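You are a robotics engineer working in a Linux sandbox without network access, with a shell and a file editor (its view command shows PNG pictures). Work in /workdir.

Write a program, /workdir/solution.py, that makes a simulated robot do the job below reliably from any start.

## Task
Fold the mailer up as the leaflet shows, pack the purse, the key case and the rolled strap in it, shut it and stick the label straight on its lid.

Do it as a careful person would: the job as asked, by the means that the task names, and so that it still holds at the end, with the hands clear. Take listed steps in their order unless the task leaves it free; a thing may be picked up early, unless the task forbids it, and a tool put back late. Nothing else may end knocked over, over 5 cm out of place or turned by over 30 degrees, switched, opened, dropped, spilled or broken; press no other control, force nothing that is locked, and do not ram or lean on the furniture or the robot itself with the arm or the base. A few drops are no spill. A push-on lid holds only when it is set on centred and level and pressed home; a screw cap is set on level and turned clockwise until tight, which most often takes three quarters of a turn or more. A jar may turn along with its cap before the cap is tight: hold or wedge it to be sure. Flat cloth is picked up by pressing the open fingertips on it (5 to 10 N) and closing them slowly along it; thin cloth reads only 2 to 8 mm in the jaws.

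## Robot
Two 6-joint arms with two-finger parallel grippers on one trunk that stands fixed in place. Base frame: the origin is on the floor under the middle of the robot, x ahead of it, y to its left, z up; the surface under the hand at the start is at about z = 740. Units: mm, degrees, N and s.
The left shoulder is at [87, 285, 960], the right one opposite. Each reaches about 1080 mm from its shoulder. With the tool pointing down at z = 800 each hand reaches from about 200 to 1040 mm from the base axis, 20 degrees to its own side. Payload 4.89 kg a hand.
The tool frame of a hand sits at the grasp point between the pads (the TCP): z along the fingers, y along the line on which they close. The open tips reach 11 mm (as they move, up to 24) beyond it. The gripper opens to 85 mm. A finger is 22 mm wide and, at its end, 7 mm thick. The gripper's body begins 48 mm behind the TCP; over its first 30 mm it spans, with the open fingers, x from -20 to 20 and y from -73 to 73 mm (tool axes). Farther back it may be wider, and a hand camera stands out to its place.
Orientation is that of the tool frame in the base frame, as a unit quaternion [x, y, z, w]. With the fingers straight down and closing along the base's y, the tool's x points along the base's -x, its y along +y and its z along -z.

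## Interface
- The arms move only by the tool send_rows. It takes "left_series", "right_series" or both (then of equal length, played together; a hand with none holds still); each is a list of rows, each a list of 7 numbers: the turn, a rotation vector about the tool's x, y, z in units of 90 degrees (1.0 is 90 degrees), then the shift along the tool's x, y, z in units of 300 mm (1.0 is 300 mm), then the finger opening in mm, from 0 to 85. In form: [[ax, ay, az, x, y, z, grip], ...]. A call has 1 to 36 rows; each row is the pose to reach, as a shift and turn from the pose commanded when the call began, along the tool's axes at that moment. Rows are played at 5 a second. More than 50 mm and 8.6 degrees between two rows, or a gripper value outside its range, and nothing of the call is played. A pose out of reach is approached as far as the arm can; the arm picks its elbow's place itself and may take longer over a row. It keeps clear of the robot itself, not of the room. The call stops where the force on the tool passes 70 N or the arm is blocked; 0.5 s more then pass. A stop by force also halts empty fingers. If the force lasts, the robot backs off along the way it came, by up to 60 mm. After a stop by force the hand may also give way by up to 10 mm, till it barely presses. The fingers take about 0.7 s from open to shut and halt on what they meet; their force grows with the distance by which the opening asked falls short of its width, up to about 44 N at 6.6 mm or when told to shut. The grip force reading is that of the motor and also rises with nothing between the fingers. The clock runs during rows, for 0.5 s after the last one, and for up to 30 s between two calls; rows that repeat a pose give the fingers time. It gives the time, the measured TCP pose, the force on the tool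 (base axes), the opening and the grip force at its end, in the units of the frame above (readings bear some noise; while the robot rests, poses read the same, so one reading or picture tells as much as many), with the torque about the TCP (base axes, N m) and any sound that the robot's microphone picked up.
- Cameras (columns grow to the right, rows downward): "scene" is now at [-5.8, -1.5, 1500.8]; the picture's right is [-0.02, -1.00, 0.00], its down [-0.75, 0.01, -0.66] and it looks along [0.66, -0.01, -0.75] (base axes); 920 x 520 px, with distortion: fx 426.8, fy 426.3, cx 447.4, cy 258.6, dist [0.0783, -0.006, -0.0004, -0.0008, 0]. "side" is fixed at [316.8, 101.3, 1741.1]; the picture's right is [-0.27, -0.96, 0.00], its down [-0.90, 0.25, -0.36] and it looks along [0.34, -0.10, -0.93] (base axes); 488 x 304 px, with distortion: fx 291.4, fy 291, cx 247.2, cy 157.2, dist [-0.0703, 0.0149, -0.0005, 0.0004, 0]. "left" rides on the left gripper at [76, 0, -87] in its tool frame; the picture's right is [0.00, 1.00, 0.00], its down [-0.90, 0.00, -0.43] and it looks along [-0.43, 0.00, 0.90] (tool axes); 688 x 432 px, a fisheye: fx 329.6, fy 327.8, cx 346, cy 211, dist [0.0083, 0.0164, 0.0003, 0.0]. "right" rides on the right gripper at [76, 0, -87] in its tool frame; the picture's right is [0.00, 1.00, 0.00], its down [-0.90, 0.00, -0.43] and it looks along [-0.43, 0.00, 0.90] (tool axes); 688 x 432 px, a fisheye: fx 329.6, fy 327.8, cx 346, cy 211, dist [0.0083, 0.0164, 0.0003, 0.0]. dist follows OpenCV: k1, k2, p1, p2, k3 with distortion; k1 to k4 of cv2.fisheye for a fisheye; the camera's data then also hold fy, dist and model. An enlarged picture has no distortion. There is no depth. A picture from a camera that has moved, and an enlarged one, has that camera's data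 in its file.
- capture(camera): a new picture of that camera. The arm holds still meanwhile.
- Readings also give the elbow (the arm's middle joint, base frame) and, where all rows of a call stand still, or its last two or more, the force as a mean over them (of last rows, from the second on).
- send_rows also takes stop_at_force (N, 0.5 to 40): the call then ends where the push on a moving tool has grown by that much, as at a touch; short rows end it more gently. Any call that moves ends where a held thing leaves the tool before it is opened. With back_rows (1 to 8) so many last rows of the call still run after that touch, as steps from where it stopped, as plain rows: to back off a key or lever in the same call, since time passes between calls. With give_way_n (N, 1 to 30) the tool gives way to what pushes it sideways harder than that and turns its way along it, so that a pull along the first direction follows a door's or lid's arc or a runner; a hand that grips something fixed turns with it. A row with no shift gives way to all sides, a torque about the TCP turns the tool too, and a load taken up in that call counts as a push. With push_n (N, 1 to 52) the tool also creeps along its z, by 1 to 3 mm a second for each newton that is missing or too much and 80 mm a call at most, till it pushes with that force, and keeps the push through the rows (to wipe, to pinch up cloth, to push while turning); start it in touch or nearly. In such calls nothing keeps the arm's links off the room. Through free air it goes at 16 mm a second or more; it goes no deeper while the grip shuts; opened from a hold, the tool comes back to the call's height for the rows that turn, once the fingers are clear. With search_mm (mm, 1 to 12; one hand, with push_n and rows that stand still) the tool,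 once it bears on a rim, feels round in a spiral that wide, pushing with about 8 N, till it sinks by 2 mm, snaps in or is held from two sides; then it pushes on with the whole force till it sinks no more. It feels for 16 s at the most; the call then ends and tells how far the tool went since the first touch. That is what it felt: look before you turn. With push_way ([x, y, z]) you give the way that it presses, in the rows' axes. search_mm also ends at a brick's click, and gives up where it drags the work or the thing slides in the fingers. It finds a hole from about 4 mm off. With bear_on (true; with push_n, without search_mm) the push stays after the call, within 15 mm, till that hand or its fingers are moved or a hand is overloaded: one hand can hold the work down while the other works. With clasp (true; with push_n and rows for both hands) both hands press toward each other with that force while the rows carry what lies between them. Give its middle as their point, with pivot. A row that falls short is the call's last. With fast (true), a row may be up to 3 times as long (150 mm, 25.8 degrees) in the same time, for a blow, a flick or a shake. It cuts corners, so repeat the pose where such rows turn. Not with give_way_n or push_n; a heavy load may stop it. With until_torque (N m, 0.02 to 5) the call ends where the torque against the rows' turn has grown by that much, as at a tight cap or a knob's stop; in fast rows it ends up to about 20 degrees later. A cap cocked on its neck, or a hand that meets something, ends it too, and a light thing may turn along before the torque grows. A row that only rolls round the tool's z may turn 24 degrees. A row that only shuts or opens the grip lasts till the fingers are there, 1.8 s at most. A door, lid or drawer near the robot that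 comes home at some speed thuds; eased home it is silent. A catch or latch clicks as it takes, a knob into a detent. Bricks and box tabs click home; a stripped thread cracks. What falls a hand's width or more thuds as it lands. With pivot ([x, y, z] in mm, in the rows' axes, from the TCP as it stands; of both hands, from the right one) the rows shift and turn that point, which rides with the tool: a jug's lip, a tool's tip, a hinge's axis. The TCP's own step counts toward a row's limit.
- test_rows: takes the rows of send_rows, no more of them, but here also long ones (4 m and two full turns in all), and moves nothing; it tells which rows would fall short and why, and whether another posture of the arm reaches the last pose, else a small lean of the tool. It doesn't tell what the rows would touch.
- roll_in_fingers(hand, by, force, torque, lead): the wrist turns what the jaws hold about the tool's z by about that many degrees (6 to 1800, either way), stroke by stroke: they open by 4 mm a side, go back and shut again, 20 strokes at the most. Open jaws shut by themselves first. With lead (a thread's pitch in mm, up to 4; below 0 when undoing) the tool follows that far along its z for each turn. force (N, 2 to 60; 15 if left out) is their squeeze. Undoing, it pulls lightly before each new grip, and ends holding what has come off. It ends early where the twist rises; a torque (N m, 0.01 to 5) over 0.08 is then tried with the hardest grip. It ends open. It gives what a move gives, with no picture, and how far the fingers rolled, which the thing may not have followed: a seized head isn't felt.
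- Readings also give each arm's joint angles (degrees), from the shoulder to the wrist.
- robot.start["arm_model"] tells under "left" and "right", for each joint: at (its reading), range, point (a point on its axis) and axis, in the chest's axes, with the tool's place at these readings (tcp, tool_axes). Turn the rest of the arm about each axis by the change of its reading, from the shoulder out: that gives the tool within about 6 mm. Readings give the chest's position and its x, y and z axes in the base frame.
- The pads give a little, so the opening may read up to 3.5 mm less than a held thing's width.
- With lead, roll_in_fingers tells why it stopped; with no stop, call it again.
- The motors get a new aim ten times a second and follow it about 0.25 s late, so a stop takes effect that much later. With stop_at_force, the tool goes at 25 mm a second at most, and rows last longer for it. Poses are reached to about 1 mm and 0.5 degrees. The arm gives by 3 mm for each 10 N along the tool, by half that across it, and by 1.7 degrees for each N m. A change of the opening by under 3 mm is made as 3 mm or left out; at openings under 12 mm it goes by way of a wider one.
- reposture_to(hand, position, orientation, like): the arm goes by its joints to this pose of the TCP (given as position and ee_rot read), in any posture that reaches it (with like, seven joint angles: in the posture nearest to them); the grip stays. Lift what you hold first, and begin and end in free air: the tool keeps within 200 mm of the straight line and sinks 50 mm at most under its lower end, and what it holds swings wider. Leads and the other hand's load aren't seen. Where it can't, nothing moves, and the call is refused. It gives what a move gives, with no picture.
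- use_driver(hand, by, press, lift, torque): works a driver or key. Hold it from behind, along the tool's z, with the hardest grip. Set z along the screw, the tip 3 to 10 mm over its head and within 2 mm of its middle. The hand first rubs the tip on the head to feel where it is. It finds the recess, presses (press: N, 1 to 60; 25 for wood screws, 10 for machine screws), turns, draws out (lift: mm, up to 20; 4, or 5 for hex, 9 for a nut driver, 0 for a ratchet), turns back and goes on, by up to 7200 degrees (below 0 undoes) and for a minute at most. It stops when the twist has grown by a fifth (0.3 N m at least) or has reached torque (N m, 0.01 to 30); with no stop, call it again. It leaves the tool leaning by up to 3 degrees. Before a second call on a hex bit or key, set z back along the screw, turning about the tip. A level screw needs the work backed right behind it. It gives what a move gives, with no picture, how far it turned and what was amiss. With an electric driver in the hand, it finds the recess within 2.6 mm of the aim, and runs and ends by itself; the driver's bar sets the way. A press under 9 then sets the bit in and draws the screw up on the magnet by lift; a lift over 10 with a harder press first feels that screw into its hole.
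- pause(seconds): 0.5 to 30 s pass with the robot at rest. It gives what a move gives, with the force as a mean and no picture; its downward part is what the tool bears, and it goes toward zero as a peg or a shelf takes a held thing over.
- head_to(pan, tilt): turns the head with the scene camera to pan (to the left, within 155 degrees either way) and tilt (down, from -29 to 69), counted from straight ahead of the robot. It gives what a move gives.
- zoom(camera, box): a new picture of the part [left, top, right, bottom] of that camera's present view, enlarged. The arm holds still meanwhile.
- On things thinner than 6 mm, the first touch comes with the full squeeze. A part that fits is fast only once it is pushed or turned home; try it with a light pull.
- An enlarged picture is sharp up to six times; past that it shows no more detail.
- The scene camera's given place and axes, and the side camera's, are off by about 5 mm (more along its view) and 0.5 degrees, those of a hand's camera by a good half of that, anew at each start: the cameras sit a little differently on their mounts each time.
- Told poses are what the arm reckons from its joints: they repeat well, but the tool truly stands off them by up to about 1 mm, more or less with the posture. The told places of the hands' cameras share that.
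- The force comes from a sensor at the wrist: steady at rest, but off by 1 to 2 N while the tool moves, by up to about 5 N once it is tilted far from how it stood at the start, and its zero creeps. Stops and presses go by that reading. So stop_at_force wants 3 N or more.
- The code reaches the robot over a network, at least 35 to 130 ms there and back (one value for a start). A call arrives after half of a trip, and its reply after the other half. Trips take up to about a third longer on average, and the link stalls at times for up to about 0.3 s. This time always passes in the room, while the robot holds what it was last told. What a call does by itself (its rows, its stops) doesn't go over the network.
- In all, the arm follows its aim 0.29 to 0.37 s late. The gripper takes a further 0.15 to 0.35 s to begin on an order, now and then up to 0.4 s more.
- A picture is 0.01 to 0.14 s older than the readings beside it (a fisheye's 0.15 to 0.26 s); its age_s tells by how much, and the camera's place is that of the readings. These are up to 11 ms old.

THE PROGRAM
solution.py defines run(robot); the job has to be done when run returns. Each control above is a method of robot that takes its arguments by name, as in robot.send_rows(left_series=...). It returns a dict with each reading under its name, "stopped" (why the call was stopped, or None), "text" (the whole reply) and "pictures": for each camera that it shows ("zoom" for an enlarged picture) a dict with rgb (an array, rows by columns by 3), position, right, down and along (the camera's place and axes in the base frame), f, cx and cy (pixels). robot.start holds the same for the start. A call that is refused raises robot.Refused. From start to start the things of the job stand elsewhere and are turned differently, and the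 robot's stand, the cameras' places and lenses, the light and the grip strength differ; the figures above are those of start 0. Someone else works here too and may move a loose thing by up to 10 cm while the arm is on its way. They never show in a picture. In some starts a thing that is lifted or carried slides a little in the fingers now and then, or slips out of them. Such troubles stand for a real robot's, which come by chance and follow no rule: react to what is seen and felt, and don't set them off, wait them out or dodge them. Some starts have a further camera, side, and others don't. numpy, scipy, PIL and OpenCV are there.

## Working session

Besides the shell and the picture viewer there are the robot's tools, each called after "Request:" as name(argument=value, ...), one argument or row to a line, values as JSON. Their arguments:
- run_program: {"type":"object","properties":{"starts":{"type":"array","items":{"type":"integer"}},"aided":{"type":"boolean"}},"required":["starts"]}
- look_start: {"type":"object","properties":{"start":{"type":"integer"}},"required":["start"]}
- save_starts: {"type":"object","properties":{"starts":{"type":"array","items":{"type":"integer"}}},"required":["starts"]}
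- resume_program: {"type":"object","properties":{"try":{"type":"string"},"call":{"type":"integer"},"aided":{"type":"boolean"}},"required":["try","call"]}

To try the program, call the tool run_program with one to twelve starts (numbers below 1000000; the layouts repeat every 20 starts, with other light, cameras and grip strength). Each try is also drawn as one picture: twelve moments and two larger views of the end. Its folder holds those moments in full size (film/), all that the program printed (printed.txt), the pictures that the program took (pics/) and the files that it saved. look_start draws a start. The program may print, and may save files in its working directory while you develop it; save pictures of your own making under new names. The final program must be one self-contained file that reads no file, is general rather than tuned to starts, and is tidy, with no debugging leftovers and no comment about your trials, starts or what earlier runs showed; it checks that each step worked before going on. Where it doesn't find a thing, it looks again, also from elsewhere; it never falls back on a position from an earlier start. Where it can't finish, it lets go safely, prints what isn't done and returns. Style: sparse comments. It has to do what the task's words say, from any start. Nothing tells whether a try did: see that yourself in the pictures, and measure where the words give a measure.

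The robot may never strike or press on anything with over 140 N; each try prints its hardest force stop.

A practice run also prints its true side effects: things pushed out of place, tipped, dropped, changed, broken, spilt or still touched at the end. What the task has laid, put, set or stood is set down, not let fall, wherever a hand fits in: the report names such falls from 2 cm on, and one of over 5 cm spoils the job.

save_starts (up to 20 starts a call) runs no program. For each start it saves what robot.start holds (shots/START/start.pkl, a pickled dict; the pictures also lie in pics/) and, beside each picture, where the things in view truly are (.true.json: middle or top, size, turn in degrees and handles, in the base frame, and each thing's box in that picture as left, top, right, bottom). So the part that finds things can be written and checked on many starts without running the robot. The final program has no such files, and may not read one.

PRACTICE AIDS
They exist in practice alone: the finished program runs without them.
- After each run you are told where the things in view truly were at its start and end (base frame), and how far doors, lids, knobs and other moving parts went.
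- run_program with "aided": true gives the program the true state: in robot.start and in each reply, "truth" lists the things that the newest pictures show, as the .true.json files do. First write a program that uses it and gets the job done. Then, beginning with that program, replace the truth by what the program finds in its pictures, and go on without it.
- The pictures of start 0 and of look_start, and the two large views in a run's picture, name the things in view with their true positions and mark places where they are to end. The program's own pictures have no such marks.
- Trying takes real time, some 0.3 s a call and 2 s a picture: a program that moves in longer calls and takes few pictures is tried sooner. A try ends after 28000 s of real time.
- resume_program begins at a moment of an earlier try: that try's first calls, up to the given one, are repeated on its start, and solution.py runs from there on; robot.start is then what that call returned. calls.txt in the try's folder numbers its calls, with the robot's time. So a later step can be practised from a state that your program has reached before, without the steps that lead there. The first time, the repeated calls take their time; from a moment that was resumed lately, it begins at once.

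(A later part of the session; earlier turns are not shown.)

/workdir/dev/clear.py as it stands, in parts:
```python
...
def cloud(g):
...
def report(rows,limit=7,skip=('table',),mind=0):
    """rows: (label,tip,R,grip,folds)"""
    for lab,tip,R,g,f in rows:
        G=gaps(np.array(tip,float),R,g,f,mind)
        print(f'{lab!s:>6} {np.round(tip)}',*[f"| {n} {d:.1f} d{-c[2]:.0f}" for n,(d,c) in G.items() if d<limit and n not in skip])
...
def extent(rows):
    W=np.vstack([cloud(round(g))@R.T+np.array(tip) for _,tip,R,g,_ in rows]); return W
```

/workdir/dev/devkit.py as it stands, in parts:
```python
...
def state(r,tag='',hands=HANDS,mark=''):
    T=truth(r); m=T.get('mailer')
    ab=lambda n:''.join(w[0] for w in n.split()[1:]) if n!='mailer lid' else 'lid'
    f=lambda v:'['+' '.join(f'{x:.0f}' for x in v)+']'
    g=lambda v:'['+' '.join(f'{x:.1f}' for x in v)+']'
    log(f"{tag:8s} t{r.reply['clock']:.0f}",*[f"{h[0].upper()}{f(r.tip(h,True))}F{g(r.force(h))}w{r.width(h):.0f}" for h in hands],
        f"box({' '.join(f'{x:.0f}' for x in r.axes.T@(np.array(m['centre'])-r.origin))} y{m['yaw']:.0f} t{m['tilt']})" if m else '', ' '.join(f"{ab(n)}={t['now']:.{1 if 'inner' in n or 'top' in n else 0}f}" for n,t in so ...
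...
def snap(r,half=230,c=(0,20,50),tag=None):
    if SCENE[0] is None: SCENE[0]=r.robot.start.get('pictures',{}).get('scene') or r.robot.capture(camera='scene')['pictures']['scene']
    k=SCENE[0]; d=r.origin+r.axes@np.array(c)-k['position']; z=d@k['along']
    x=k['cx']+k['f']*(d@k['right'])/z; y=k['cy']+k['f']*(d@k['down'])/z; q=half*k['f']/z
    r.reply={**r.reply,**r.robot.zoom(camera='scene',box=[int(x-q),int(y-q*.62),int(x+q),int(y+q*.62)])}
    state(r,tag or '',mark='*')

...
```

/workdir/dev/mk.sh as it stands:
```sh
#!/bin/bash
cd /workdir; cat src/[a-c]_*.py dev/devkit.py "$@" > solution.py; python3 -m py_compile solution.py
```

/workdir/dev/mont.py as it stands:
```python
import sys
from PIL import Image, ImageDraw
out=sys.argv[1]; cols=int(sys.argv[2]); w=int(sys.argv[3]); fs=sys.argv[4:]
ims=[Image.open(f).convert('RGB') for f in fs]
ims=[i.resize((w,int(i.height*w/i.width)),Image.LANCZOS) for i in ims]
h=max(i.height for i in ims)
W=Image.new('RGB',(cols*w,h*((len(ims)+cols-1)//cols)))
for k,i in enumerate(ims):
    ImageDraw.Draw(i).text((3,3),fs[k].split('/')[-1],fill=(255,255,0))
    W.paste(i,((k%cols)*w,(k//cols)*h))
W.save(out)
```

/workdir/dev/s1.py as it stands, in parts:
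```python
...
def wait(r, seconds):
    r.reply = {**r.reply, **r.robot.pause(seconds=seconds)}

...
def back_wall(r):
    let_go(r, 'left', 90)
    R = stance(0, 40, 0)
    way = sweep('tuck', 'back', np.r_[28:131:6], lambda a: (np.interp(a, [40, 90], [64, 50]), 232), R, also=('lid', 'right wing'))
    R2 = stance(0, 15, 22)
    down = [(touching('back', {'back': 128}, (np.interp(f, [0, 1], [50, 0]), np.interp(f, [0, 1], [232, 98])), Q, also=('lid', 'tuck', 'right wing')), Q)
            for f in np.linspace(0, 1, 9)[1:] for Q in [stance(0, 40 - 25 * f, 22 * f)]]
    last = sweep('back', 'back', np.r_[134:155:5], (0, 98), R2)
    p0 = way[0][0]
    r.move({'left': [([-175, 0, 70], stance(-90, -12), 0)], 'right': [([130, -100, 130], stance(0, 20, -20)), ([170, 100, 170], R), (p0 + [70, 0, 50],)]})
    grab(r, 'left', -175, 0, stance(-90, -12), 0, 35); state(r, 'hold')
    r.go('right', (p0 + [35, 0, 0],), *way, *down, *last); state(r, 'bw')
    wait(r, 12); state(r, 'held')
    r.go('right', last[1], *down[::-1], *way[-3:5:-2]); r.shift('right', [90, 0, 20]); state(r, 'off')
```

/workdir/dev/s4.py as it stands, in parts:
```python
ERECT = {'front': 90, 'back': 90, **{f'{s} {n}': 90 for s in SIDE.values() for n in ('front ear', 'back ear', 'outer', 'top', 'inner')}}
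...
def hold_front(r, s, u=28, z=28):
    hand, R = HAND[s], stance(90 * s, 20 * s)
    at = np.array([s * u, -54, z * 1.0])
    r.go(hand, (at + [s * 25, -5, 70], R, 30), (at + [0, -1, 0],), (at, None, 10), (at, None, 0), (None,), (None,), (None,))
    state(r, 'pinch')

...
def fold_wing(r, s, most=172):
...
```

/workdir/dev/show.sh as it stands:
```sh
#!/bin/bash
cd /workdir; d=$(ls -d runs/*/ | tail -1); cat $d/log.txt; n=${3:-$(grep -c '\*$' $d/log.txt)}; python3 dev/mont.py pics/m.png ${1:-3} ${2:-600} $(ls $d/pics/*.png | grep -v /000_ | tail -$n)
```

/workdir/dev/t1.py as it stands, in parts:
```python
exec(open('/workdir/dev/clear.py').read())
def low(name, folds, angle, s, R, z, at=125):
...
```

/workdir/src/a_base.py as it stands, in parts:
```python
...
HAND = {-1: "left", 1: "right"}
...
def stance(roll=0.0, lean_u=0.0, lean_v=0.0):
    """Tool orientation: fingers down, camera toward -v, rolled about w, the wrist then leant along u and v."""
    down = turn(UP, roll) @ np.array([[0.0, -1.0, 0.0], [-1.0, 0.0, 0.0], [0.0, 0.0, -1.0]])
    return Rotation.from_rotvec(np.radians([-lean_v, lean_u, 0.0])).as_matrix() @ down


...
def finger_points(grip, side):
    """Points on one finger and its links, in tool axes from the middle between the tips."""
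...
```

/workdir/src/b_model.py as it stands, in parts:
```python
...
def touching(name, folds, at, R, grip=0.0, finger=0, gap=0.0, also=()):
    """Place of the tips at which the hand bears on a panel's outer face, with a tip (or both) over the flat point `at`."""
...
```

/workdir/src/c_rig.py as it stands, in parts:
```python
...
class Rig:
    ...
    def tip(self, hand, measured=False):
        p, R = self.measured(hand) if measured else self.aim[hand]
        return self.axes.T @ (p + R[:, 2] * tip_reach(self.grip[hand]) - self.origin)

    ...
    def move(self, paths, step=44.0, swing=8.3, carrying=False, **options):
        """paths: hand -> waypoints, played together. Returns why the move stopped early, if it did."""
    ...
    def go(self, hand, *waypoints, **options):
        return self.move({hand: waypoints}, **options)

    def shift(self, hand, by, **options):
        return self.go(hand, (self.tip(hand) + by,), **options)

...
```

Request:
resume_program(
  try="042_start0",
  call=126,
  aided=true,
)

```text
start 0: the program ran to its end; ended at 348 s after 15 calls; force stops 0; side effects: parcel front is still touched; picture: runs/044_start0/film.png
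truly, at the start (base frame, mm): mailer middle [637.0, 42.0, 741.0], turned -81.0 degrees; purse middle [617.0, 347.0, 758.0], turned -77.0 degrees; mailer inside top [641.0, 43.0, 743.0], turned -81.0 degrees; key case middle [702.0, 357.0, 758.0], turned -88.0 degrees; rolled strap middle [786.0, 366.0, 759.0], turned 97.0 degrees; label middle [633.0, -272.0, 815.0], turned -82.0 degrees; label feeder middle [692.0, -263.0, 777.0], turned -82.0 degrees; mailer right inner wall middle [665.0, -138.0, 741.0], turned to 0.0 degrees (shut 90.0, open 0.0); mailer right wall top middle [660.0, -108.0, 741.0], turned to 0.0 degrees (shut 90.0, open 0.0); mailer right front ear middle [575.0, -82.0, 741.0], turned to -0.0 degrees (shut 90.0, open 0.0); mailer right outer wall middle [655.0, -77.0, 741.0], turned to -0.0 degrees (shut 90.0, open 0.0); mailer right back ear middle [734.0, -58.0, 741.0], turned to 0.0 degrees (shut 90.0, open 0.0); mailer front wall middle [557.0, 30.0, 741.0], turned to -0.0 degrees (shut 90.0, open 0.0); mailer left inner wall middle [610.0, 222.0, 741.0], turned to 0.0 degrees (shut 90.0, open 0.0); order board middle [702.0, 357.0, 744.0], turned -83.0 degrees; mailer right lid wing middle [813.0, -34.0, 741.0], turned to 0.0 degrees (shut 90.0, open 0.0)
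truly, at the end (base frame, mm): mailer middle [614.0, 25.0, 741.0], turned -90.0 degrees; purse middle [599.0, 63.0, 752.0], turned 0.0 degrees; mailer inside top [618.0, 25.0, 743.0], turned -90.0 degrees; key case middle [647.0, 25.0, 752.0], turned -90.0 degrees; rolled strap middle [599.0, -8.0, 753.0], turned 97.0 degrees; label middle [633.0, -272.0, 815.0], turned -82.0 degrees; mailer front wall middle [560.0, 25.0, 769.0], turned to 90.0 degrees (shut 90.0, open 0.0); mailer left front ear middle [583.0, 115.0, 768.0], turned to 89.5 degrees (shut 90.0, open 0.0); mailer left wall top middle [614.0, 115.0, 797.0], turned to 85.7 degrees (shut 90.0, open 0.0); mailer left inner wall middle [614.0, 111.0, 770.0], turned to 93.5 degrees (shut 90.0, open 0.0); mailer left outer wall middle [614.0, 118.0, 769.0], turned to 89.5 degrees (shut 90.0, open 0.0); mailer right lid wing middle [651.0, -56.0, 851.0], turned to 94.6 degrees (shut 90.0, open 0.0); mailer left back ear middle [645.0, 115.0, 768.0], turned to 89.5 degrees (shut 90.0, open 0.0); mailer back wall middle [668.0, 25.0, 769.0], turned to 89.1 degrees (shut 90.0, open 0.0); mailer right wall top middle [613.0, -65.0, 797.0], turned to 80.3 degrees (shut 90.0, open 0.0); mailer lid middle [671.0, 25.0, 849.0], turned to -1.4 degrees (shut 90.0, open 0.0)
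truly, parts that move: mailer right inner wall turns from 90 (shut) to 0 (open) degrees: 0 at the start, 0 to 98.9 on the way, 98.9 at the end; mailer right wall top turns from 90 (shut) to 0 (open) degrees: 0 at the start, 0 to 80.3 on the way, 80.3 at the end; mailer right front ear turns from 90 (shut) to 0 (open) degrees: -0 at the start, -0 to 89.5 on the way, 89.5 at the end; mailer right outer wall turns from 90 (shut) to 0 (open) degrees: -0 at the start, -0 to 89.6 on the way, 89.6 at the end; mailer right back ear turns from 90 (shut) to 0 (open) degrees: 0 at the start, 0 to 0 on the way, 0 at the end; mailer front wall turns from 90 (shut) to 0 (open) degrees: -0 at the start, -0 to 91.4 on the way, 90 at the end; mailer left inner wall turns from 90 (shut) to 0 (open) degrees: 0 at the start, 0 to 93.5 on the way, 93.5 at the end; mailer right lid wing turns from 90 (shut) to 0 (open) degrees: 0 at the start, 0 to 162.8 on the way, 94.6 at the end
```

```bash
cd /workdir && dev/show.sh 2 600
```

```text
start    t312 L[-201 -61 145]F[0.1 -0.0 0.3]w79 R[250 -61 200]F[-0.0 -0.3 -0.3]w24 box(0 0 1 y-90 t0) fw=90 lfe=90 liw=93.5 low=90 lwt=85.7 rwt=80.3
pinch    t317 L[-28 -54 29]F[0.5 0.1 -0.7]w3 R[250 -61 200]F[-0.3 -0.3 -0.1]w24 box(0 0 1 y-90 t0) bw=89 fw=90 lfe=90 liw=93.5 low=90 lwt=85.7 rfe=90 riw=98.8 rwt=80.3
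pinch    t322 L[-28 -54 29]F[-0.5 0.1 -1.0]w3 R[35 54 176]F[0.4 1.0 0.0]w3 box(-0 -1 1 y-90 t0) bw=89 fw=90 lfe=90 liw=93.5 low=90 lwt=85.7 rfe=90
tuck     t325 L[-28 -54 29]F[-0.5 1.0 0.1]w3 R[35 38 161]F[0.4 -3.3 3.1]w3 box(0 0 2 y-90 t0) bw=89 fw=90 lfe=90 liw=93.5 low=90 lwt=85.7 lid=3 rwt=80.3 tf=90*
off      t329 L[-28 -54 29]F[0.8 0.3 -0.7]w3 R[80 1 203]F[-1.1 -0.6 -1.3]w24 box(0 0 2 y-90 t0) bw=90 fw=90 lfe=90 liw=93.5 low=90 lwt=85.7 rfe=90 tf=46*
w40      t335 L[-28 -55 29]F[-0.2 -2.2 -0.8]w3 R[118 44 104]F[0.6 2.7 0.1]w0 box(1 -1 3 y-91 t1) bw=91 fw=91 lfe=90 liw=93.5 low=90 lwt=85.7 riw=98.8 rlw=14 row=90 rwt=80.3
w86      t337 L[-28 -54 29]F[-1.4 -2.2 1.1]w3 R[93 20 103]F[1.6 1.9 -0.6]w0 box(0 0 3 y-90 t2) fw=91 lfe=90 liw=93.5 low=90 lwt=85.7 rfe=90 riw=98.8 rlw=80 row=90 rwt=80.3
w134     t338 L[-28 -54 29]F[-1.7 0.5 1.7]w3 R[66 21 103]F[1.6 -1.0 -0.1]w0 box(-1 1 1 y-89 t0) fw=90 lfe=90 liw=93.5 low=90 lwt=85.7 riw=98.8 rlw=128 row=90 rwt=80.3
wing     t340 L[-28 -54 29]F[0.5 1.3 2.0]w3 R[48 40 103]F[-0.0 -3.0 -1.1]w0 box(0 0 2 y-90 t0) fw=90 lfe=90 liw=93.5 low=90 lwt=85.7 lid=-4 riw=98.9 rlw=163 rwt=80.3 tf=45*
held     t344 L[-28 -54 29]F[0.0 1.0 3.3]w3 R[49 41 104]F[-0.7 -3.0 -0.5]w0 box(-1 0 2 y-90 t0) fw=90 lfe=90 liw=93.5 low=90 lwt=85.7 lid=-4 riw=98.9 rlw=163 rwt=80.3 tf=45
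off      t347 L[-28 -54 29]F[0.3 0.3 -0.3]w3 R[161 30 123]F[-0.9 0.1 -0.6]w0 box(0 0 2 y-90 t0) bw=89 fw=90 lfe=90 liw=93.5 low=90 lwt=85.7 rfe=90 rlw=95 rwt=80.3*
```

View /workdir/pics/m.png

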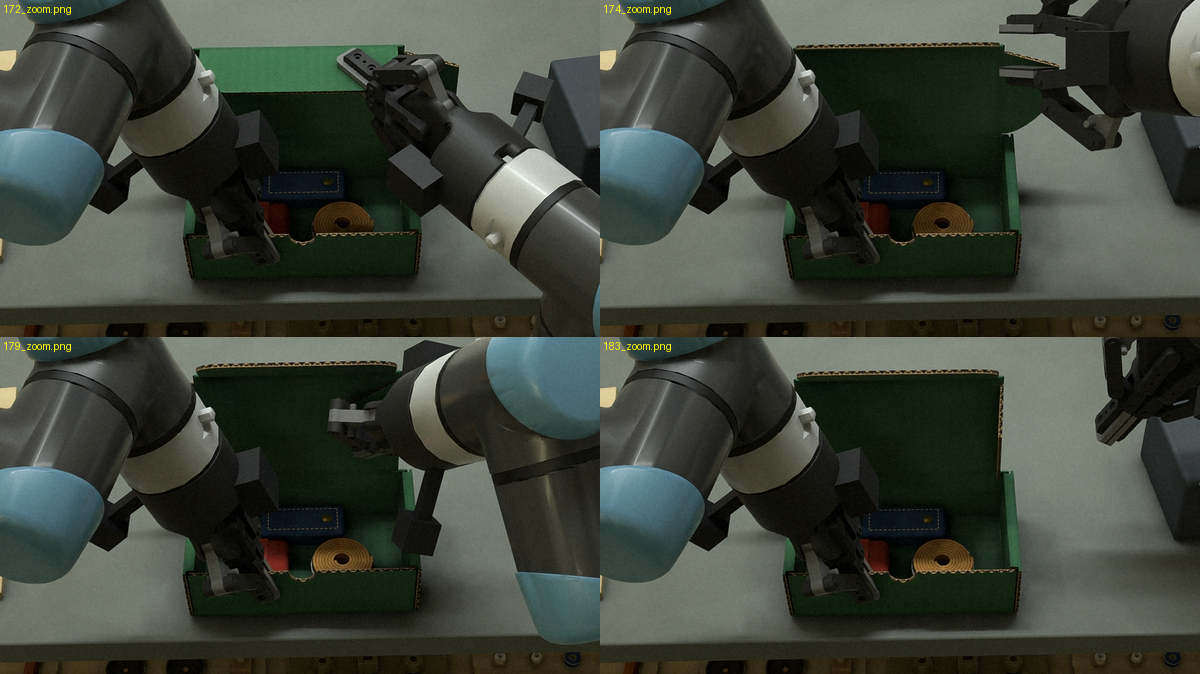

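```bash
cd /workdir && cat >> dev/s4.py <<'EOF'

def release_front(r, s):
    hand = HAND[s]; t = r.tip(hand)
    r.go(hand, (t, None, 10), (t, None, 26), (None,), (None,), (t + [s * 20, -3, 55],))

def shut_way():
    TH = [0, 15, 30, 45, 55, 62, 70]
    way = []
    for th in np.r_[-3, 0:70:5, 69]:
        b = np.interp(th, [-3] + TH, [42, 52, 70, 86, 100, 107, 108, 105])
        R = stance(90, 12, np.interp(th + b, [45, 170], [25, -32]))
        way.append((th, b, touching('tuck', {**ERECT, 'lid': th, 'tuck': b}, (0, 212 + np.interp(th, [0, 60], [28, 29])), R), R))
    return way

def shut(r):
    way = [w[2:] for w in shut_way()]
    RL = stance(-90, -30, 32)
    stop = touching('back', ERECT, (0, 54 + 36), RL)
    r.move({'right': [([60, -40, 230], stance(90, 12, 10), 0), (way[0][0] + [0, 8, 25], way[0][1])],
            'left': [([-190, 20, 130], None, 0), ([-170, 120, 110], RL), (stop + [-20, 30, 15],), (stop + [0, 1, 0],)]}); snap(r, tag='ready')
    for i in range(0, 16, 2):
        r.go('right', *way[i:i + 2], step=10)
        if i in (6, 12, 14): snap(r, half=160, tag=f'shut{i}')
        else: state(r, f'shut{i}')
    r.shift('right', [0, -20, 0], step=5); snap(r, half=160, tag='left')
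    wait(r, 2); state(r)
EOF
cat > dev/m.py <<'EOF'

def main(r):
    r.go('right', ([170, -70, 115],)); release_front(r, -1); r.go('left', ([-170, -80, 125], stance(), 0))
    hold_front(r, 1)
    fold_wing(r, -1)
    release_front(r, 1); state(r, 'free')
    shut(r)
EOF
cat > dev/t3.py <<'EOF'
exec(open('/workdir/dev/clear.py').read())
FLAT={}
src=open('/workdir/dev/s1.py').read(); exec(src); exec(open('/workdir/dev/s4.py').read())
from scipy.spatial import cKDTree
RL = stance(-90, -30, 32); stop = touching('back', ERECT, (0, 54 + 36), RL); print(stop)
W={'left wing':95,'right wing':95}
report([(l,stop,RL,0,{**ERECT,**W,'lid':l}) for l in (0,30,70)],limit=15)
H=cloud(0)@RL.T+stop; T=cKDTree(H)
rows=[(f'{th:.0f}/{b:.0f}',p,R,0,{**ERECT,**W,'lid':th,'tuck':b}) for th,b,p,R in shut_way()]
report(rows,limit=10); print([round(T.query(extent([x]))[0].min()) for x in rows])
EOF
python3 dev/t3.py; dev/mk.sh dev/s1.py dev/s2.py dev/s3.py dev/s4.py dev/m.py; tail -2 runs/044_start0/calls.txt
```

```text
[ 0.  64.6 37.5]
     0 [ 0. 65. 38.] | back 0.0 d7 | lid 1.2 d91 | tuck 14.7 d101 | left wing 13.8 d101
    30 [ 0. 65. 38.] | back 0.0 d7 | lid 4.1 d7
    70 [ 0. 65. 38.] | back 0.0 d7 | lid 4.9 d7
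 -3/42 [  0.  46. 184.] | tuck 0.0 d0
  0/52 [  0.  35. 180.] | tuck 0.0 d0
  5/58 [  0.  22. 175.] | tuck 0.0 d0
 10/64 [  0.  10. 169.] | tuck 0.0 d0
 15/70 [  0.  -1. 161.] | tuck 0.0 d0
 20/75 [  0. -10. 154.] | tuck 0.0 d0
 25/81 [  0. -18. 146.] | tuck 0.0 d0
 30/86 [  0. -25. 137.] | tuck 0.0 d0
 35/91 [  0. -32. 128.] | tuck 0.0 d0
 40/95 [  0. -37. 119.] | tuck 0.0 d0
45/100 [  0. -41. 109.] | tuck 0.0 d0
50/104 [  0. -44. 100.] | tuck 0.0 d0
55/107 [  0. -46.  90.] | tuck 0.0 d7
60/108 [  0. -49.  81.] | tuck 0.0 d7
65/107 [  0. -52.  72.] | tuck 0.0 d7
69/105 [  0. -54.  65.] | front 6.1 d0 | lid 9.7 d15 | tuck 0.0 d7
[52, 52, 55, 58, 63, 69, 74, 81, 86, 92, 96, 100, 104, 106, 106, 107]
140 347.3 s send_rows
141 347.4 s zoom
```

```bash
cd /workdir && sed -i 's/stance(-90, -30, 32)/stance(-90, -32, 38)/' dev/s4.py dev/t3.py && python3 dev/t3.py | head -3; dev/mk.sh dev/s1.py dev/s2.py dev/s3.py dev/s4.py dev/m.py
```

```text
[ 0.  63.6 37.5]
     0 [ 0. 64. 38.] | back 0.0 d7 | lid 4.0 d7
    30 [ 0. 64. 38.] | back 0.0 d7 | lid 4.4 d7
```

Request:
resume_program(
  try="044_start0",
  call=141,
  aided=true,
)

```text
start 0: the program ran to its end; ended at 400 s after 30 calls; force stops 0; side effects: parcel flap is still touched; parcel back is still touched; picture: runs/045_start0/film.png
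truly, at the start (base frame, mm): mailer middle [637.0, 42.0, 741.0], turned -81.0 degrees; purse middle [617.0, 347.0, 758.0], turned -77.0 degrees; mailer inside top [641.0, 43.0, 743.0], turned -81.0 degrees; key case middle [702.0, 357.0, 758.0], turned -88.0 degrees; rolled strap middle [786.0, 366.0, 759.0], turned 97.0 degrees; label middle [633.0, -272.0, 815.0], turned -82.0 degrees; label feeder middle [692.0, -263.0, 777.0], turned -82.0 degrees; mailer right inner wall middle [665.0, -138.0, 741.0], turned to 0.0 degrees (shut 90.0, open 0.0); mailer right wall top middle [660.0, -108.0, 741.0], turned to 0.0 degrees (shut 90.0, open 0.0); mailer right front ear middle [575.0, -82.0, 741.0], turned to -0.0 degrees (shut 90.0, open 0.0); mailer right outer wall middle [655.0, -77.0, 741.0], turned to -0.0 degrees (shut 90.0, open 0.0); mailer right back ear middle [734.0, -58.0, 741.0], turned to 0.0 degrees (shut 90.0, open 0.0); mailer front wall middle [557.0, 30.0, 741.0], turned to -0.0 degrees (shut 90.0, open 0.0); mailer left inner wall middle [610.0, 222.0, 741.0], turned to 0.0 degrees (shut 90.0, open 0.0); order board middle [702.0, 357.0, 744.0], turned -83.0 degrees; mailer right lid wing middle [813.0, -34.0, 741.0], turned to 0.0 degrees (shut 90.0, open 0.0)
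truly, at the end (base frame, mm): mailer middle [619.0, 24.0, 741.0], turned -89.0 degrees; purse middle [603.0, 62.0, 752.0], turned 1.0 degrees; mailer inside top [623.0, 24.0, 743.0], turned -89.0 degrees; key case middle [652.0, 24.0, 752.0], turned -90.0 degrees; rolled strap middle [603.0, -10.0, 753.0], turned 98.0 degrees; label middle [633.0, -272.0, 815.0], turned -82.0 degrees; mailer tuck flap middle [551.0, 23.0, 810.0], turned to 53.4 degrees (shut 90.0, open 0.0); mailer back wall middle [672.0, 24.0, 769.0], turned to 91.4 degrees (shut 90.0, open 0.0); mailer front wall middle [564.0, 23.0, 769.0], turned to 89.9 degrees (shut 90.0, open 0.0); mailer lid middle [621.0, 24.0, 811.0], turned to 73.1 degrees (shut 90.0, open 0.0); mailer left lid wing middle [613.0, 104.0, 792.0], turned to 95.2 degrees (shut 90.0, open 0.0); mailer left inner wall middle [617.0, 110.0, 770.0], turned to 93.6 degrees (shut 90.0, open 0.0); mailer left wall top middle [617.0, 114.0, 797.0], turned to 85.7 degrees (shut 90.0, open 0.0); mailer left outer wall middle [617.0, 117.0, 769.0], turned to 89.5 degrees (shut 90.0, open 0.0); mailer right front ear middle [589.0, -67.0, 768.0], turned to 89.5 degrees (shut 90.0, open 0.0); mailer right lid wing middle [616.0, -57.0, 792.0], turned to 94.5 degrees (shut 90.0, open 0.0)
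truly, parts that move: mailer right inner wall turns from 90 (shut) to 0 (open) degrees: 0 at the start, 0 to 98.9 on the way, 98.9 at the end; mailer right wall top turns from 90 (shut) to 0 (open) degrees: 0 at the start, 0 to 80.3 on the way, 80.3 at the end; mailer right front ear turns from 90 (shut) to 0 (open) degrees: -0 at the start, -0 to 89.5 on the way, 89.5 at the end; mailer right outer wall turns from 90 (shut) to 0 (open) degrees: -0 at the start, -0 to 89.6 on the way, 89.6 at the end; mailer right back ear turns from 90 (shut) to 0 (open) degrees: 0 at the start, 0 to 0 on the way, 0 at the end; mailer front wall turns from 90 (shut) to 0 (open) degrees: -0 at the start, -0 to 91.4 on the way, 89.9 at the end; mailer left inner wall turns from 90 (shut) to 0 (open) degrees: 0 at the start, 0 to 93.6 on the way, 93.6 at the end; mailer right lid wing turns from 90 (shut) to 0 (open) degrees: 0 at the start, 0 to 162.8 on the way, 94.5 at the end
```

```bash
cd /workdir && dev/show.sh 3 500 | sed 's/ l[fiow][a-z]*=[0-9.]*//g; s/ r[fiow][a-z]*=[0-9.]*//g'
```

```text
start    t347 L[-28 -54 29]F[1.0 0.1 -0.4]w3 R[161 29 123]F[-0.9 0.0 -0.5]w0 box(0 0 2 y-90 t0) bw=89 fw=90 rlw=95
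pinch    t360 L[-170 -80 124]F[0.3 0.3 -0.1]w0 R[28 -55 28]F[-0.5 0.0 0.1]w3 box(-0 -1 2 y-90 t0) bw=89 fw=90 rlw=94
w40      t364 L[-119 44 104]F[1.7 2.8 -0.2]w0 R[28 -55 28]F[-0.2 -2.0 -0.1]w3 box(-1 -2 3 y-89 t1) bw=91 fw=91 llw=12 rlw=94
w86      t365 L[-94 19 103]F[-1.9 2.3 -1.2]w0 R[28 -55 28]F[1.2 -1.4 0.1]w3 box(-0 -1 3 y-90 t2) fw=91 llw=79 rlw=94
w134     t367 L[-66 21 103]F[-1.7 -0.4 -0.9]w0 R[28 -54 28]F[1.7 0.3 -0.2]w3 box(1 -0 2 y-90 t0) fw=90 llw=130
wing     t368 L[-49 40 103]F[0.2 -1.8 -0.1]w0 R[28 -54 28]F[-0.7 0.9 0.0]w3 box(0 0 2 y-90 t0) fw=90 llw=163-4 tf=45*
held     t373 L[-49 40 103]F[-0.4 -1.3 0.0]w0 R[28 -54 28]F[0.5 1.1 -0.1]w3 box(0 0 2 y-90 t0) fw=90 llw=164-4 tf=45
off      t376 L[-160 29 123]F[1.3 0.1 -0.9]w0 R[28 -54 28]F[-0.6 0.1 -0.1]w3 box(-0 -1 2 y-90 t0) bw=89 fw=90 llw=95 rlw=94*
free     t379 L[-160 29 122]F[1.2 0.3 -0.5]w0 R[48 -58 82]F[-0.9 -0.1 -0.3]w26 box(-0 -1 1 y-90 t0) fw=90 llw=95 rlw=94 tf=45
ready    t383 L[0 64 37]F[1.5 -0.0 0.3]w0 R[-1 53 210]F[-0.6 0.4 0.5]w0 box(-0 -1 1 y-90 t0) bw=89 llw=95 rlw=94 tf=45*
shut0    t385 L[-0 64 37]F[1.8 0.3 0.4]w0 R[-1 34 180]F[-0.7 0.6 0.8]w0 box(-0 -1 1 y-90 t0) bw=90 llw=95 rlw=94 tf=45
shut2    t386 L[-0 64 37]F[1.5 -0.3 0.4]w0 R[-1 9 169]F[-0.9 1.0 1.8]w0 box(-0 -1 2 y-90 t0) bw=91 llw=95 rlw=94 tf=56
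shut4    t388 L[-0 64 37]F[1.2 0.1 0.1]w0 R[-0 -11 156]F[-0.1 0.0 3.6]w0 box(-0 -2 1 y-90 t0) bw=91 llw=95 rlw=94 tf=67
shut6    t390 L[-0 64 37]F[1.5 -0.1 0.1]w0 R[-0 -27 139]F[-0.6 -1.3 3.6]w0 box(1 3 1 y-90 t0) bw=91 llw=95 rlw=94 tf=69*
shut8    t391 L[-0 65 38]F[1.5 2.0 0.5]w0 R[-0 -38 121]F[-1.6 -3.4 4.3]w0 box(1 5 1 y-90 t0) bw=91 fw=90 llw=95 rlw=94 tf=72
shut10   t393 L[-1 65 38]F[1.6 3.4 -0.2]w0 R[-0 -46 101]F[-0.4 -5.9 3.7]w0 box(1 5 1 y-90 t0) bw=91 fw=90 llw=95 rlw=94 tf=78
shut12   t394 L[-0 66 38]F[1.4 4.7 0.5]w0 R[0 -51 82]F[-0.4 -6.4 3.1]w0 box(1 6 1 y-89 t0) bw=91 fw=90 llw=95 rlw=94 tf=80*
shut14   t396 L[-0 66 38]F[1.5 4.3 0.2]w0 R[-0 -57 65]F[-0.6 -5.0 1.5]w0 box(1 6 1 y-89 t0) bw=91 fw=90 llw=95 rlw=94 tf=72*
left     t397 L[-0 65 37]F[1.8 1.2 0.0]w0 R[0 -74 65]F[-0.5 -1.3 0.1]w0 box(1 5 1 y-89 t0) bw=91 fw=90 llw=95 rlw=94 tf=53*
         t400 L[-0 65 37]F[2.0 1.0 0.1]w0 R[0 -74 65]F[-0.7 -1.3 0.2]w0 box(1 5 1 y-89 t0) bw=91 fw=90 llw=95 rlw=94 tf=53
```

View /workdir/pics/m.png

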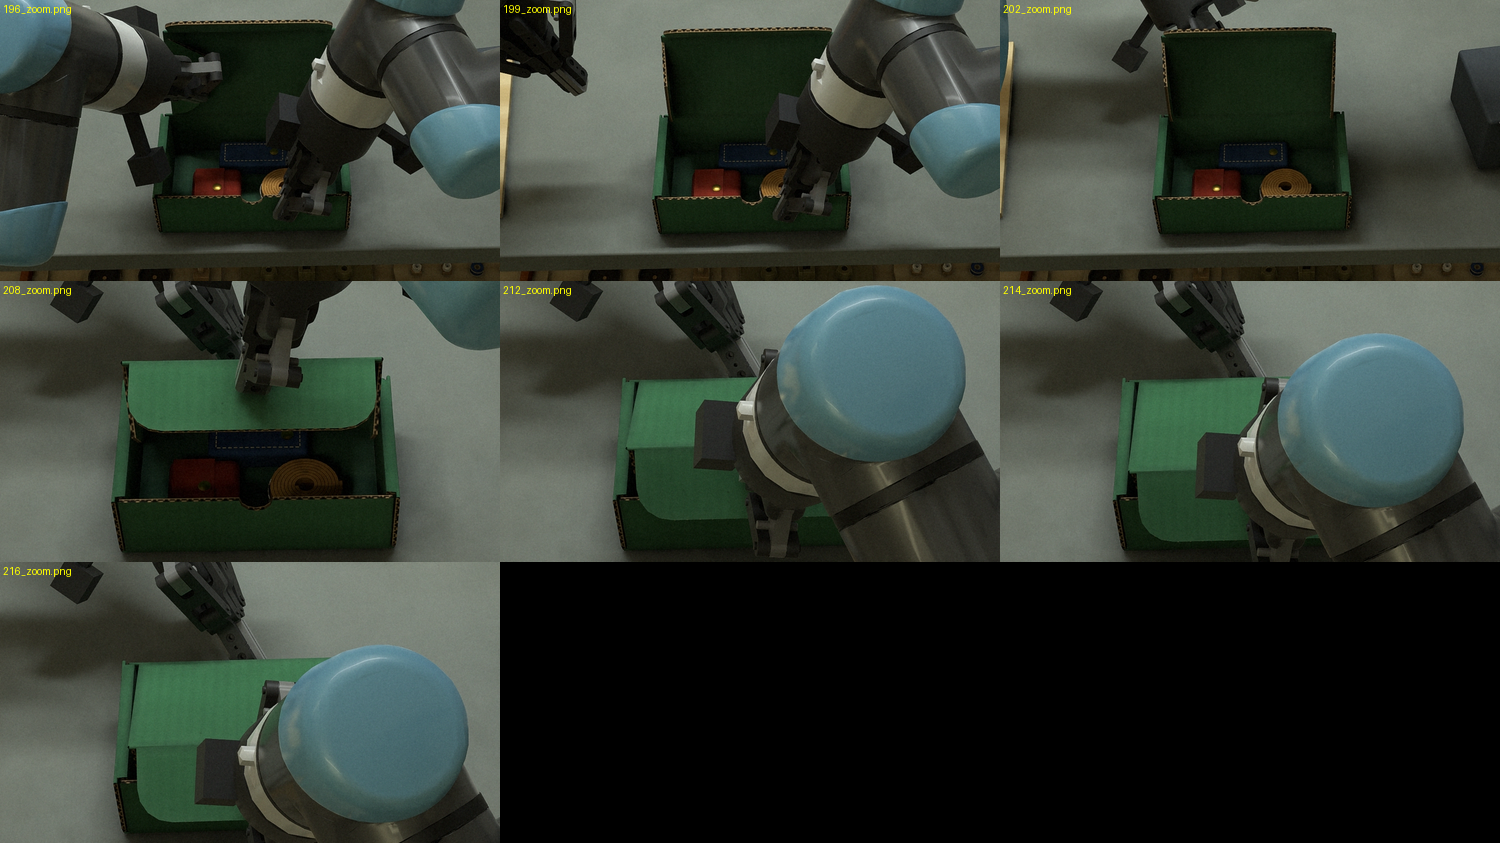

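```bash
cd /workdir && grep shut runs/045_start0/log.txt | sed -E 's/ (lfe|liw|low|lwt|rfe|riw|row|rwt|lbe|rbe)=[0-9.]*//g'; sed -i 's/; cat $d\/log.txt;/; cat $d\/log.txt | sed -E "${F:-s\/xxxx\/\/}";/' dev/show.sh; cat dev/show.sh; python3 - <<'EOF'
exec(open('/workdir/dev/clear.py').read())
print(finger_points(0,1)[::9])
EOF
```

```text
shut0    t385 L[-0 64 37]F[1.8 0.3 0.4]w0 R[-1 34 180]F[-0.7 0.6 0.8]w0 box(-0 -1 1 y-90 t0) bw=90 llw=95 lid=3 rlw=94 tf=45
shut2    t386 L[-0 64 37]F[1.5 -0.3 0.4]w0 R[-1 9 169]F[-0.9 1.0 1.8]w0 box(-0 -1 2 y-90 t0) bw=91 llw=95 lid=12 rlw=94 tf=56
shut4    t388 L[-0 64 37]F[1.2 0.1 0.1]w0 R[-0 -11 156]F[-0.1 0.0 3.6]w0 box(-0 -2 1 y-90 t0) bw=91 llw=95 lid=22 rlw=94 tf=67
shut6    t390 L[-0 64 37]F[1.5 -0.1 0.1]w0 R[-0 -27 139]F[-0.6 -1.3 3.6]w0 box(1 3 1 y-90 t0) bw=91 llw=95 lid=35 rlw=94 tf=69*
shut8    t391 L[-0 65 38]F[1.5 2.0 0.5]w0 R[-0 -38 121]F[-1.6 -3.4 4.3]w0 box(1 5 1 y-90 t0) bw=91 fw=90 llw=95 lid=46 rlw=94 tf=72
shut10   t393 L[-1 65 38]F[1.6 3.4 -0.2]w0 R[-0 -46 101]F[-0.4 -5.9 3.7]w0 box(1 5 1 y-90 t0) bw=91 fw=90 llw=95 lid=57 rlw=94 tf=78
shut12   t394 L[-0 66 38]F[1.4 4.7 0.5]w0 R[0 -51 82]F[-0.4 -6.4 3.1]w0 box(1 6 1 y-89 t0) bw=91 fw=90 llw=95 lid=67 rlw=94 tf=80*
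shut14   t396 L[-0 66 38]F[1.5 4.3 0.2]w0 R[-0 -57 65]F[-0.6 -5.0 1.5]w0 box(1 6 1 y-89 t0) bw=91 fw=90 llw=95 lid=76 rlw=94 tf=72*
#!/bin/bash
cd /workdir; d=$(ls -d runs/*/ | tail -1); cat $d/log.txt | sed -E "${F:-s/xxxx//}"; n=${3:-$(grep -c '\*$' $d/log.txt)}; python3 dev/mont.py pics/m.png ${1:-3} ${2:-600} $(ls $d/pics/*.png | grep -v /000_ | tail -$n)
[[ -6.    0.   -0. ]
 [ -8.5   0.   -0.7]
 [ -9.6   0.   -1.5]
 [-10.6   0.   -3. ]
 [-11.    0.   -5. ]
 [-11.    0.   -6. ]
 [-11.    0.   -7. ]
 [-11.    0.   -8.5]
 [-11.    0.  -10. ]
 [-11.    0.  -11.5]
 [-11.    0.  -13. ]
 [-11.    0.  -14.5]
 [-11.    0.  -16. ]
 [-11.    0.  -17.5]
 [-11.    0.  -19. ]
 [-11.    0.  -20.5]
 [-11.    0.  -22. ]
 [-11.    0.  -23.5]
 [-11.    0.  -25. ]
 [-11.    0.  -26.5]
 [-11.    0.  -28. ]
 [-11.    0.  -29.5]
 [-11.    0.  -31. ]
 [-11.    0.  -32.5]
 [-11.    0.  -34. ]
 [-11.    0.  -35.5]
 [-11.    0.  -37. ]
 [-11.    0.  -38.5]
 [-11.4   0.  -40. ]
 [-12.    0.  -41.5]
 [-12.6   0.  -43. ]
 [-13.1   0.  -44.5]
 [-13.5   0.  -46. ]
 [-13.8   0.  -47.5]
 [-14.2   0.  -49. ]
 [-14.6   0.  -50.5]
 [-14.9   0.  -52. ]
 [-15.3   0.  -53.5]
 [-15.6   0.  -55. ]
 [-16.    0.  -56.5]
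 [-16.4   0.  -58. ]
 [-16.7   0.  -59.5]
 [-17.1   0.  -61. ]
 [-17.4   0.  -62.5]
 [-17.8   0.  -64. ]
 [-18.2   0.  -65.5]
 [-18.5   0.  -67. ]
 [-18.9   0.  -68.5]
 [-19.4   0.  -70. ]
 [-19.9   0.  -71.5]
 [-20.4   0.  -73. ]
 [-21.    0.  -74.5]
 [-21.5   0.  -76. ]
 [-22.1   0.  -77.5]
 [-22.6   0.  -79. ]
 [-23.1   0.  -80.5]
 [-23.7   0.  -82. ]
 [-24.2   0.  -83.5]
 [-24.8   0.  -85. ]
 [-25.3   0.  -86.5]
 [-25.8   0.  -88. ]
 [-26.4   0.  -89.5]
 [-26.9   0.  -91. ]
 [-27.5   0.  -92.5]
 [-28.    0.  -94. ]]
```

View /workdir/runs/045_start0/pics/208_zoom.png

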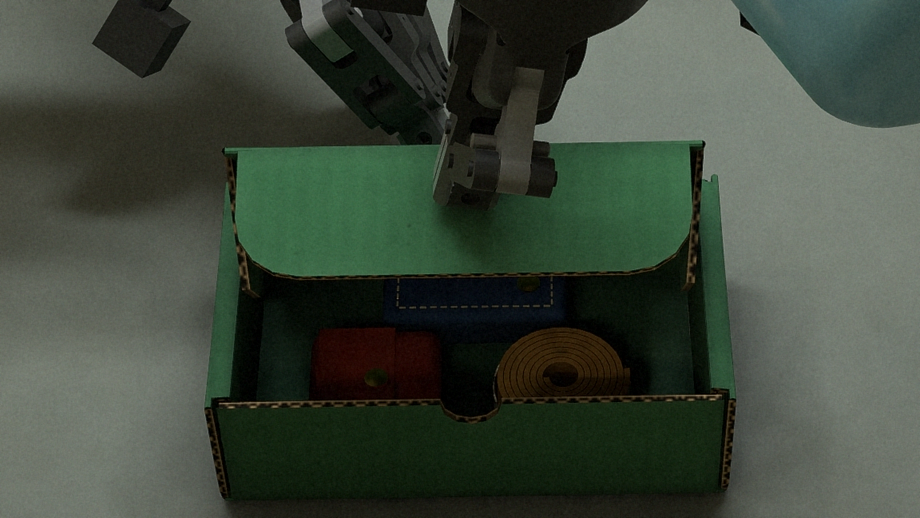

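```bash
cd /workdir && python3 - <<'EOF'
s=open('dev/s4.py').read()
s=s.replace("(0, 212 + np.interp(th, [0, 60], [28, 29])), R), R))","(0, 212 + 34), R, gap=np.interp(th, [0, 45], [0, -6.5])), R))")
s=s.replace("(stop + [0, 1, 0],)]","(stop + [0, 5, 0],), (stop + [0, -4.5, 0],)]")
open('dev/s4.py','w').write(s)
EOF
cat > dev/m.py <<'EOF'

def main(r):
    shut(r)
EOF
python3 dev/t3.py | tail -7; dev/mk.sh dev/s1.py dev/s2.py dev/s3.py dev/s4.py dev/m.py; sed -n '150,160p' runs/045_start0/calls.txt
```

```text
45/100 [  0. -38. 101.] | tuck 0.0 d0
50/104 [  0. -40.  92.] | tuck 0.0 d0
55/107 [  0. -41.  83.] | tuck 0.0 d0
60/108 [  0. -44.  75.] | lid 9.2 d21 | tuck 0.0 d0
65/107 [  0. -46.  66.] | front 6.3 d0 | lid 8.3 d23 | tuck 0.0 d0
69/105 [  0. -48.  59.] | front 0.0 d0 | lid 7.7 d23 | tuck 0.0 d0
[63, 64, 68, 72, 77, 83, 88, 93, 97, 100, 101, 101, 99, 99, 100, 101]
150 368.4 s capture
151 368.6 s zoom
152 373.3 s pause
153 376.1 s send_rows
154 376.2 s zoom
155 378.8 s send_rows
156 383.0 s send_rows
157 383.2 s zoom
158 385.0 s send_rows
159 386.5 s send_rows
160 388.1 s send_rows
```

```bash
cd /workdir && sed -i 's/np.r_\[-3, 0:70:5, 69\]/np.r_[-3, 0:70:5, 67.5]/' dev/s4.py; dev/mk.sh dev/s1.py dev/s2.py dev/s3.py dev/s4.py dev/m.py
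```

```text
(no output)
```

Request:
resume_program(
  try="045_start0",
  call=155,
  aided=true,
)

```text
start 0: the program ran to its end; ended at 400 s after 17 calls; force stops 0; side effects: none; picture: runs/046_start0/film.png
truly, at the start (base frame, mm): mailer middle [637.0, 42.0, 741.0], turned -81.0 degrees; purse middle [617.0, 347.0, 758.0], turned -77.0 degrees; mailer inside top [641.0, 43.0, 743.0], turned -81.0 degrees; key case middle [702.0, 357.0, 758.0], turned -88.0 degrees; rolled strap middle [786.0, 366.0, 759.0], turned 97.0 degrees; label middle [633.0, -272.0, 815.0], turned -82.0 degrees; label feeder middle [692.0, -263.0, 777.0], turned -82.0 degrees; mailer right inner wall middle [665.0, -138.0, 741.0], turned to 0.0 degrees (shut 90.0, open 0.0); mailer right wall top middle [660.0, -108.0, 741.0], turned to 0.0 degrees (shut 90.0, open 0.0); mailer right front ear middle [575.0, -82.0, 741.0], turned to -0.0 degrees (shut 90.0, open 0.0); mailer right outer wall middle [655.0, -77.0, 741.0], turned to -0.0 degrees (shut 90.0, open 0.0); mailer right back ear middle [734.0, -58.0, 741.0], turned to 0.0 degrees (shut 90.0, open 0.0); mailer front wall middle [557.0, 30.0, 741.0], turned to -0.0 degrees (shut 90.0, open 0.0); mailer left inner wall middle [610.0, 222.0, 741.0], turned to 0.0 degrees (shut 90.0, open 0.0); order board middle [702.0, 357.0, 744.0], turned -83.0 degrees; mailer right lid wing middle [813.0, -34.0, 741.0], turned to 0.0 degrees (shut 90.0, open 0.0)
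truly, at the end (base frame, mm): mailer middle [612.0, 24.0, 741.0], turned -87.0 degrees; purse middle [596.0, 62.0, 752.0], turned 2.0 degrees; mailer inside top [616.0, 24.0, 743.0], turned -87.0 degrees; key case middle [646.0, 26.0, 752.0], turned -87.0 degrees; rolled strap middle [600.0, -10.0, 753.0], turned 100.0 degrees; label middle [633.0, -272.0, 815.0], turned -82.0 degrees; mailer back wall middle [665.0, 27.0, 769.0], turned to 91.3 degrees (shut 90.0, open 0.0); mailer front wall middle [558.0, 22.0, 769.0], turned to 89.9 degrees (shut 90.0, open 0.0); mailer lid middle [639.0, 25.0, 842.0], turned to 28.0 degrees (shut 90.0, open 0.0); mailer tuck flap middle [590.0, 23.0, 887.0], turned to 63.5 degrees (shut 90.0, open 0.0); mailer left lid wing middle [618.0, 105.0, 833.0], turned to 95.2 degrees (shut 90.0, open 0.0); mailer left inner wall middle [608.0, 111.0, 770.0], turned to 93.6 degrees (shut 90.0, open 0.0); mailer left wall top middle [608.0, 114.0, 797.0], turned to 85.6 degrees (shut 90.0, open 0.0); mailer right back ear middle [646.0, -64.0, 767.0], turned to 89.5 degrees (shut 90.0, open 0.0); mailer right front ear middle [585.0, -67.0, 768.0], turned to 89.5 degrees (shut 90.0, open 0.0); mailer left outer wall middle [608.0, 118.0, 769.0], turned to 89.5 degrees (shut 90.0, open 0.0)
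truly, parts that move: mailer right inner wall turns from 90 (shut) to 0 (open) degrees: 0 at the start, 0 to 98.9 on the way, 98.9 at the end; mailer right wall top turns from 90 (shut) to 0 (open) degrees: 0 at the start, 0 to 80.3 on the way, 80.3 at the end; mailer right front ear turns from 90 (shut) to 0 (open) degrees: -0 at the start, -0 to 89.5 on the way, 89.5 at the end; mailer right outer wall turns from 90 (shut) to 0 (open) degrees: -0 at the start, -0 to 89.6 on the way, 89.6 at the end; mailer right back ear turns from 90 (shut) to 0 (open) degrees: 0 at the start, 0 to 89.5 on the way, 89.5 at the end; mailer front wall turns from 90 (shut) to 0 (open) degrees: -0 at the start, -0 to 91.4 on the way, 89.9 at the end; mailer left inner wall turns from 90 (shut) to 0 (open) degrees: 0 at the start, 0 to 93.6 on the way, 93.6 at the end; mailer right lid wing turns from 90 (shut) to 0 (open) degrees: 0 at the start, 0 to 94.6 on the way, 94.4 at the end
```

```bash
cd /workdir && F='s/ (lfe|liw|low|lwt|rfe|riw|row|rwt|lbe|rbe)=[0-9.]*//g' dev/show.sh 2 600 4
```

```text
start    t379 L[-160 30 123]F[1.2 0.3 -0.5]w0 R[48 -57 82]F[-0.9 -0.1 -0.3]w26 box(0 0 1 y-90 t0) fw=90 llw=95 rlw=94
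ready    t383 L[0 59 38]F[1.7 0.1 0.6]w0 R[1 51 214]F[-0.5 0.6 0.3]w0 box(-0 -3 1 y-90 t0) bw=89 llw=95 rlw=94 tf=45*
shut0    t385 L[0 59 38]F[1.6 0.1 0.4]w0 R[0 30 185]F[-1.0 1.3 0.6]w0 box(-0 -3 1 y-90 t0) bw=90 llw=95 lid=2 rlw=94 tf=45
shut2    t387 L[0 59 38]F[1.9 0.1 0.4]w0 R[0 5 170]F[-1.2 1.2 2.0]w0 box(-0 -3 2 y-90 t0) bw=91 llw=95 lid=11 rlw=94 tf=61
shut4    t388 L[0 59 38]F[1.4 0.4 0.0]w0 R[0 -15 153]F[-0.7 -1.3 5.0]w0 box(-0 -3 1 y-90 t0) bw=91 llw=95 lid=21 rlw=94 tf=77
shut6    t390 L[0 59 38]F[1.5 1.0 0.0]w0 R[1 -29 134]F[-0.8 -3.5 5.6]w0 box(-0 -1 1 y-89 t0) bw=91 llw=95 lid=33 rlw=94 tf=88*
shut8    t392 L[-0 60 38]F[1.3 3.2 -0.1]w0 R[0 -38 114]F[-0.9 -5.8 6.5]w0 box(0 0 1 y-89 t0) bw=91 fw=90 llw=95 lid=44 rlw=94 tf=101
shut10   t393 L[-0 61 39]F[1.0 7.2 0.4]w0 R[1 -43 95]F[0.6 -10.2 7.4]w0 box(0 1 2 y-88 t0) bw=91 fw=90 llw=95 lid=56 rlw=94 tf=112
shut12   t394 L[-1 60 39]F[0.4 4.8 0.7]w0 R[1 -44 76]F[0.2 -4.9 2.7]w0 box(0 1 1 y-88 t0) bw=91 fw=90 llw=95 lid=56 rlw=94 tf=117*
shut14   t396 L[-0 60 38]F[0.6 4.2 0.4]w0 R[0 -48 63]F[-0.4 -3.8 1.6]w0 box(0 0 1 y-88 t0) bw=91 fw=90 llw=95 lid=56 rlw=94 tf=114*
left     t397 L[0 59 38]F[2.0 0.3 -0.2]w0 R[-0 -67 62]F[-0.6 -0.7 -0.6]w0 box(1 -1 1 y-87 t0) bw=91 fw=90 llw=95 lid=28 tf=64*
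         t400 L[0 59 38]F[1.8 0.2 0.0]w0 R[0 -67 62]F[-0.5 -0.5 -0.6]w0 box(1 -1 1 y-87 t0) bw=91 fw=90 llw=95 lid=28 tf=64
```

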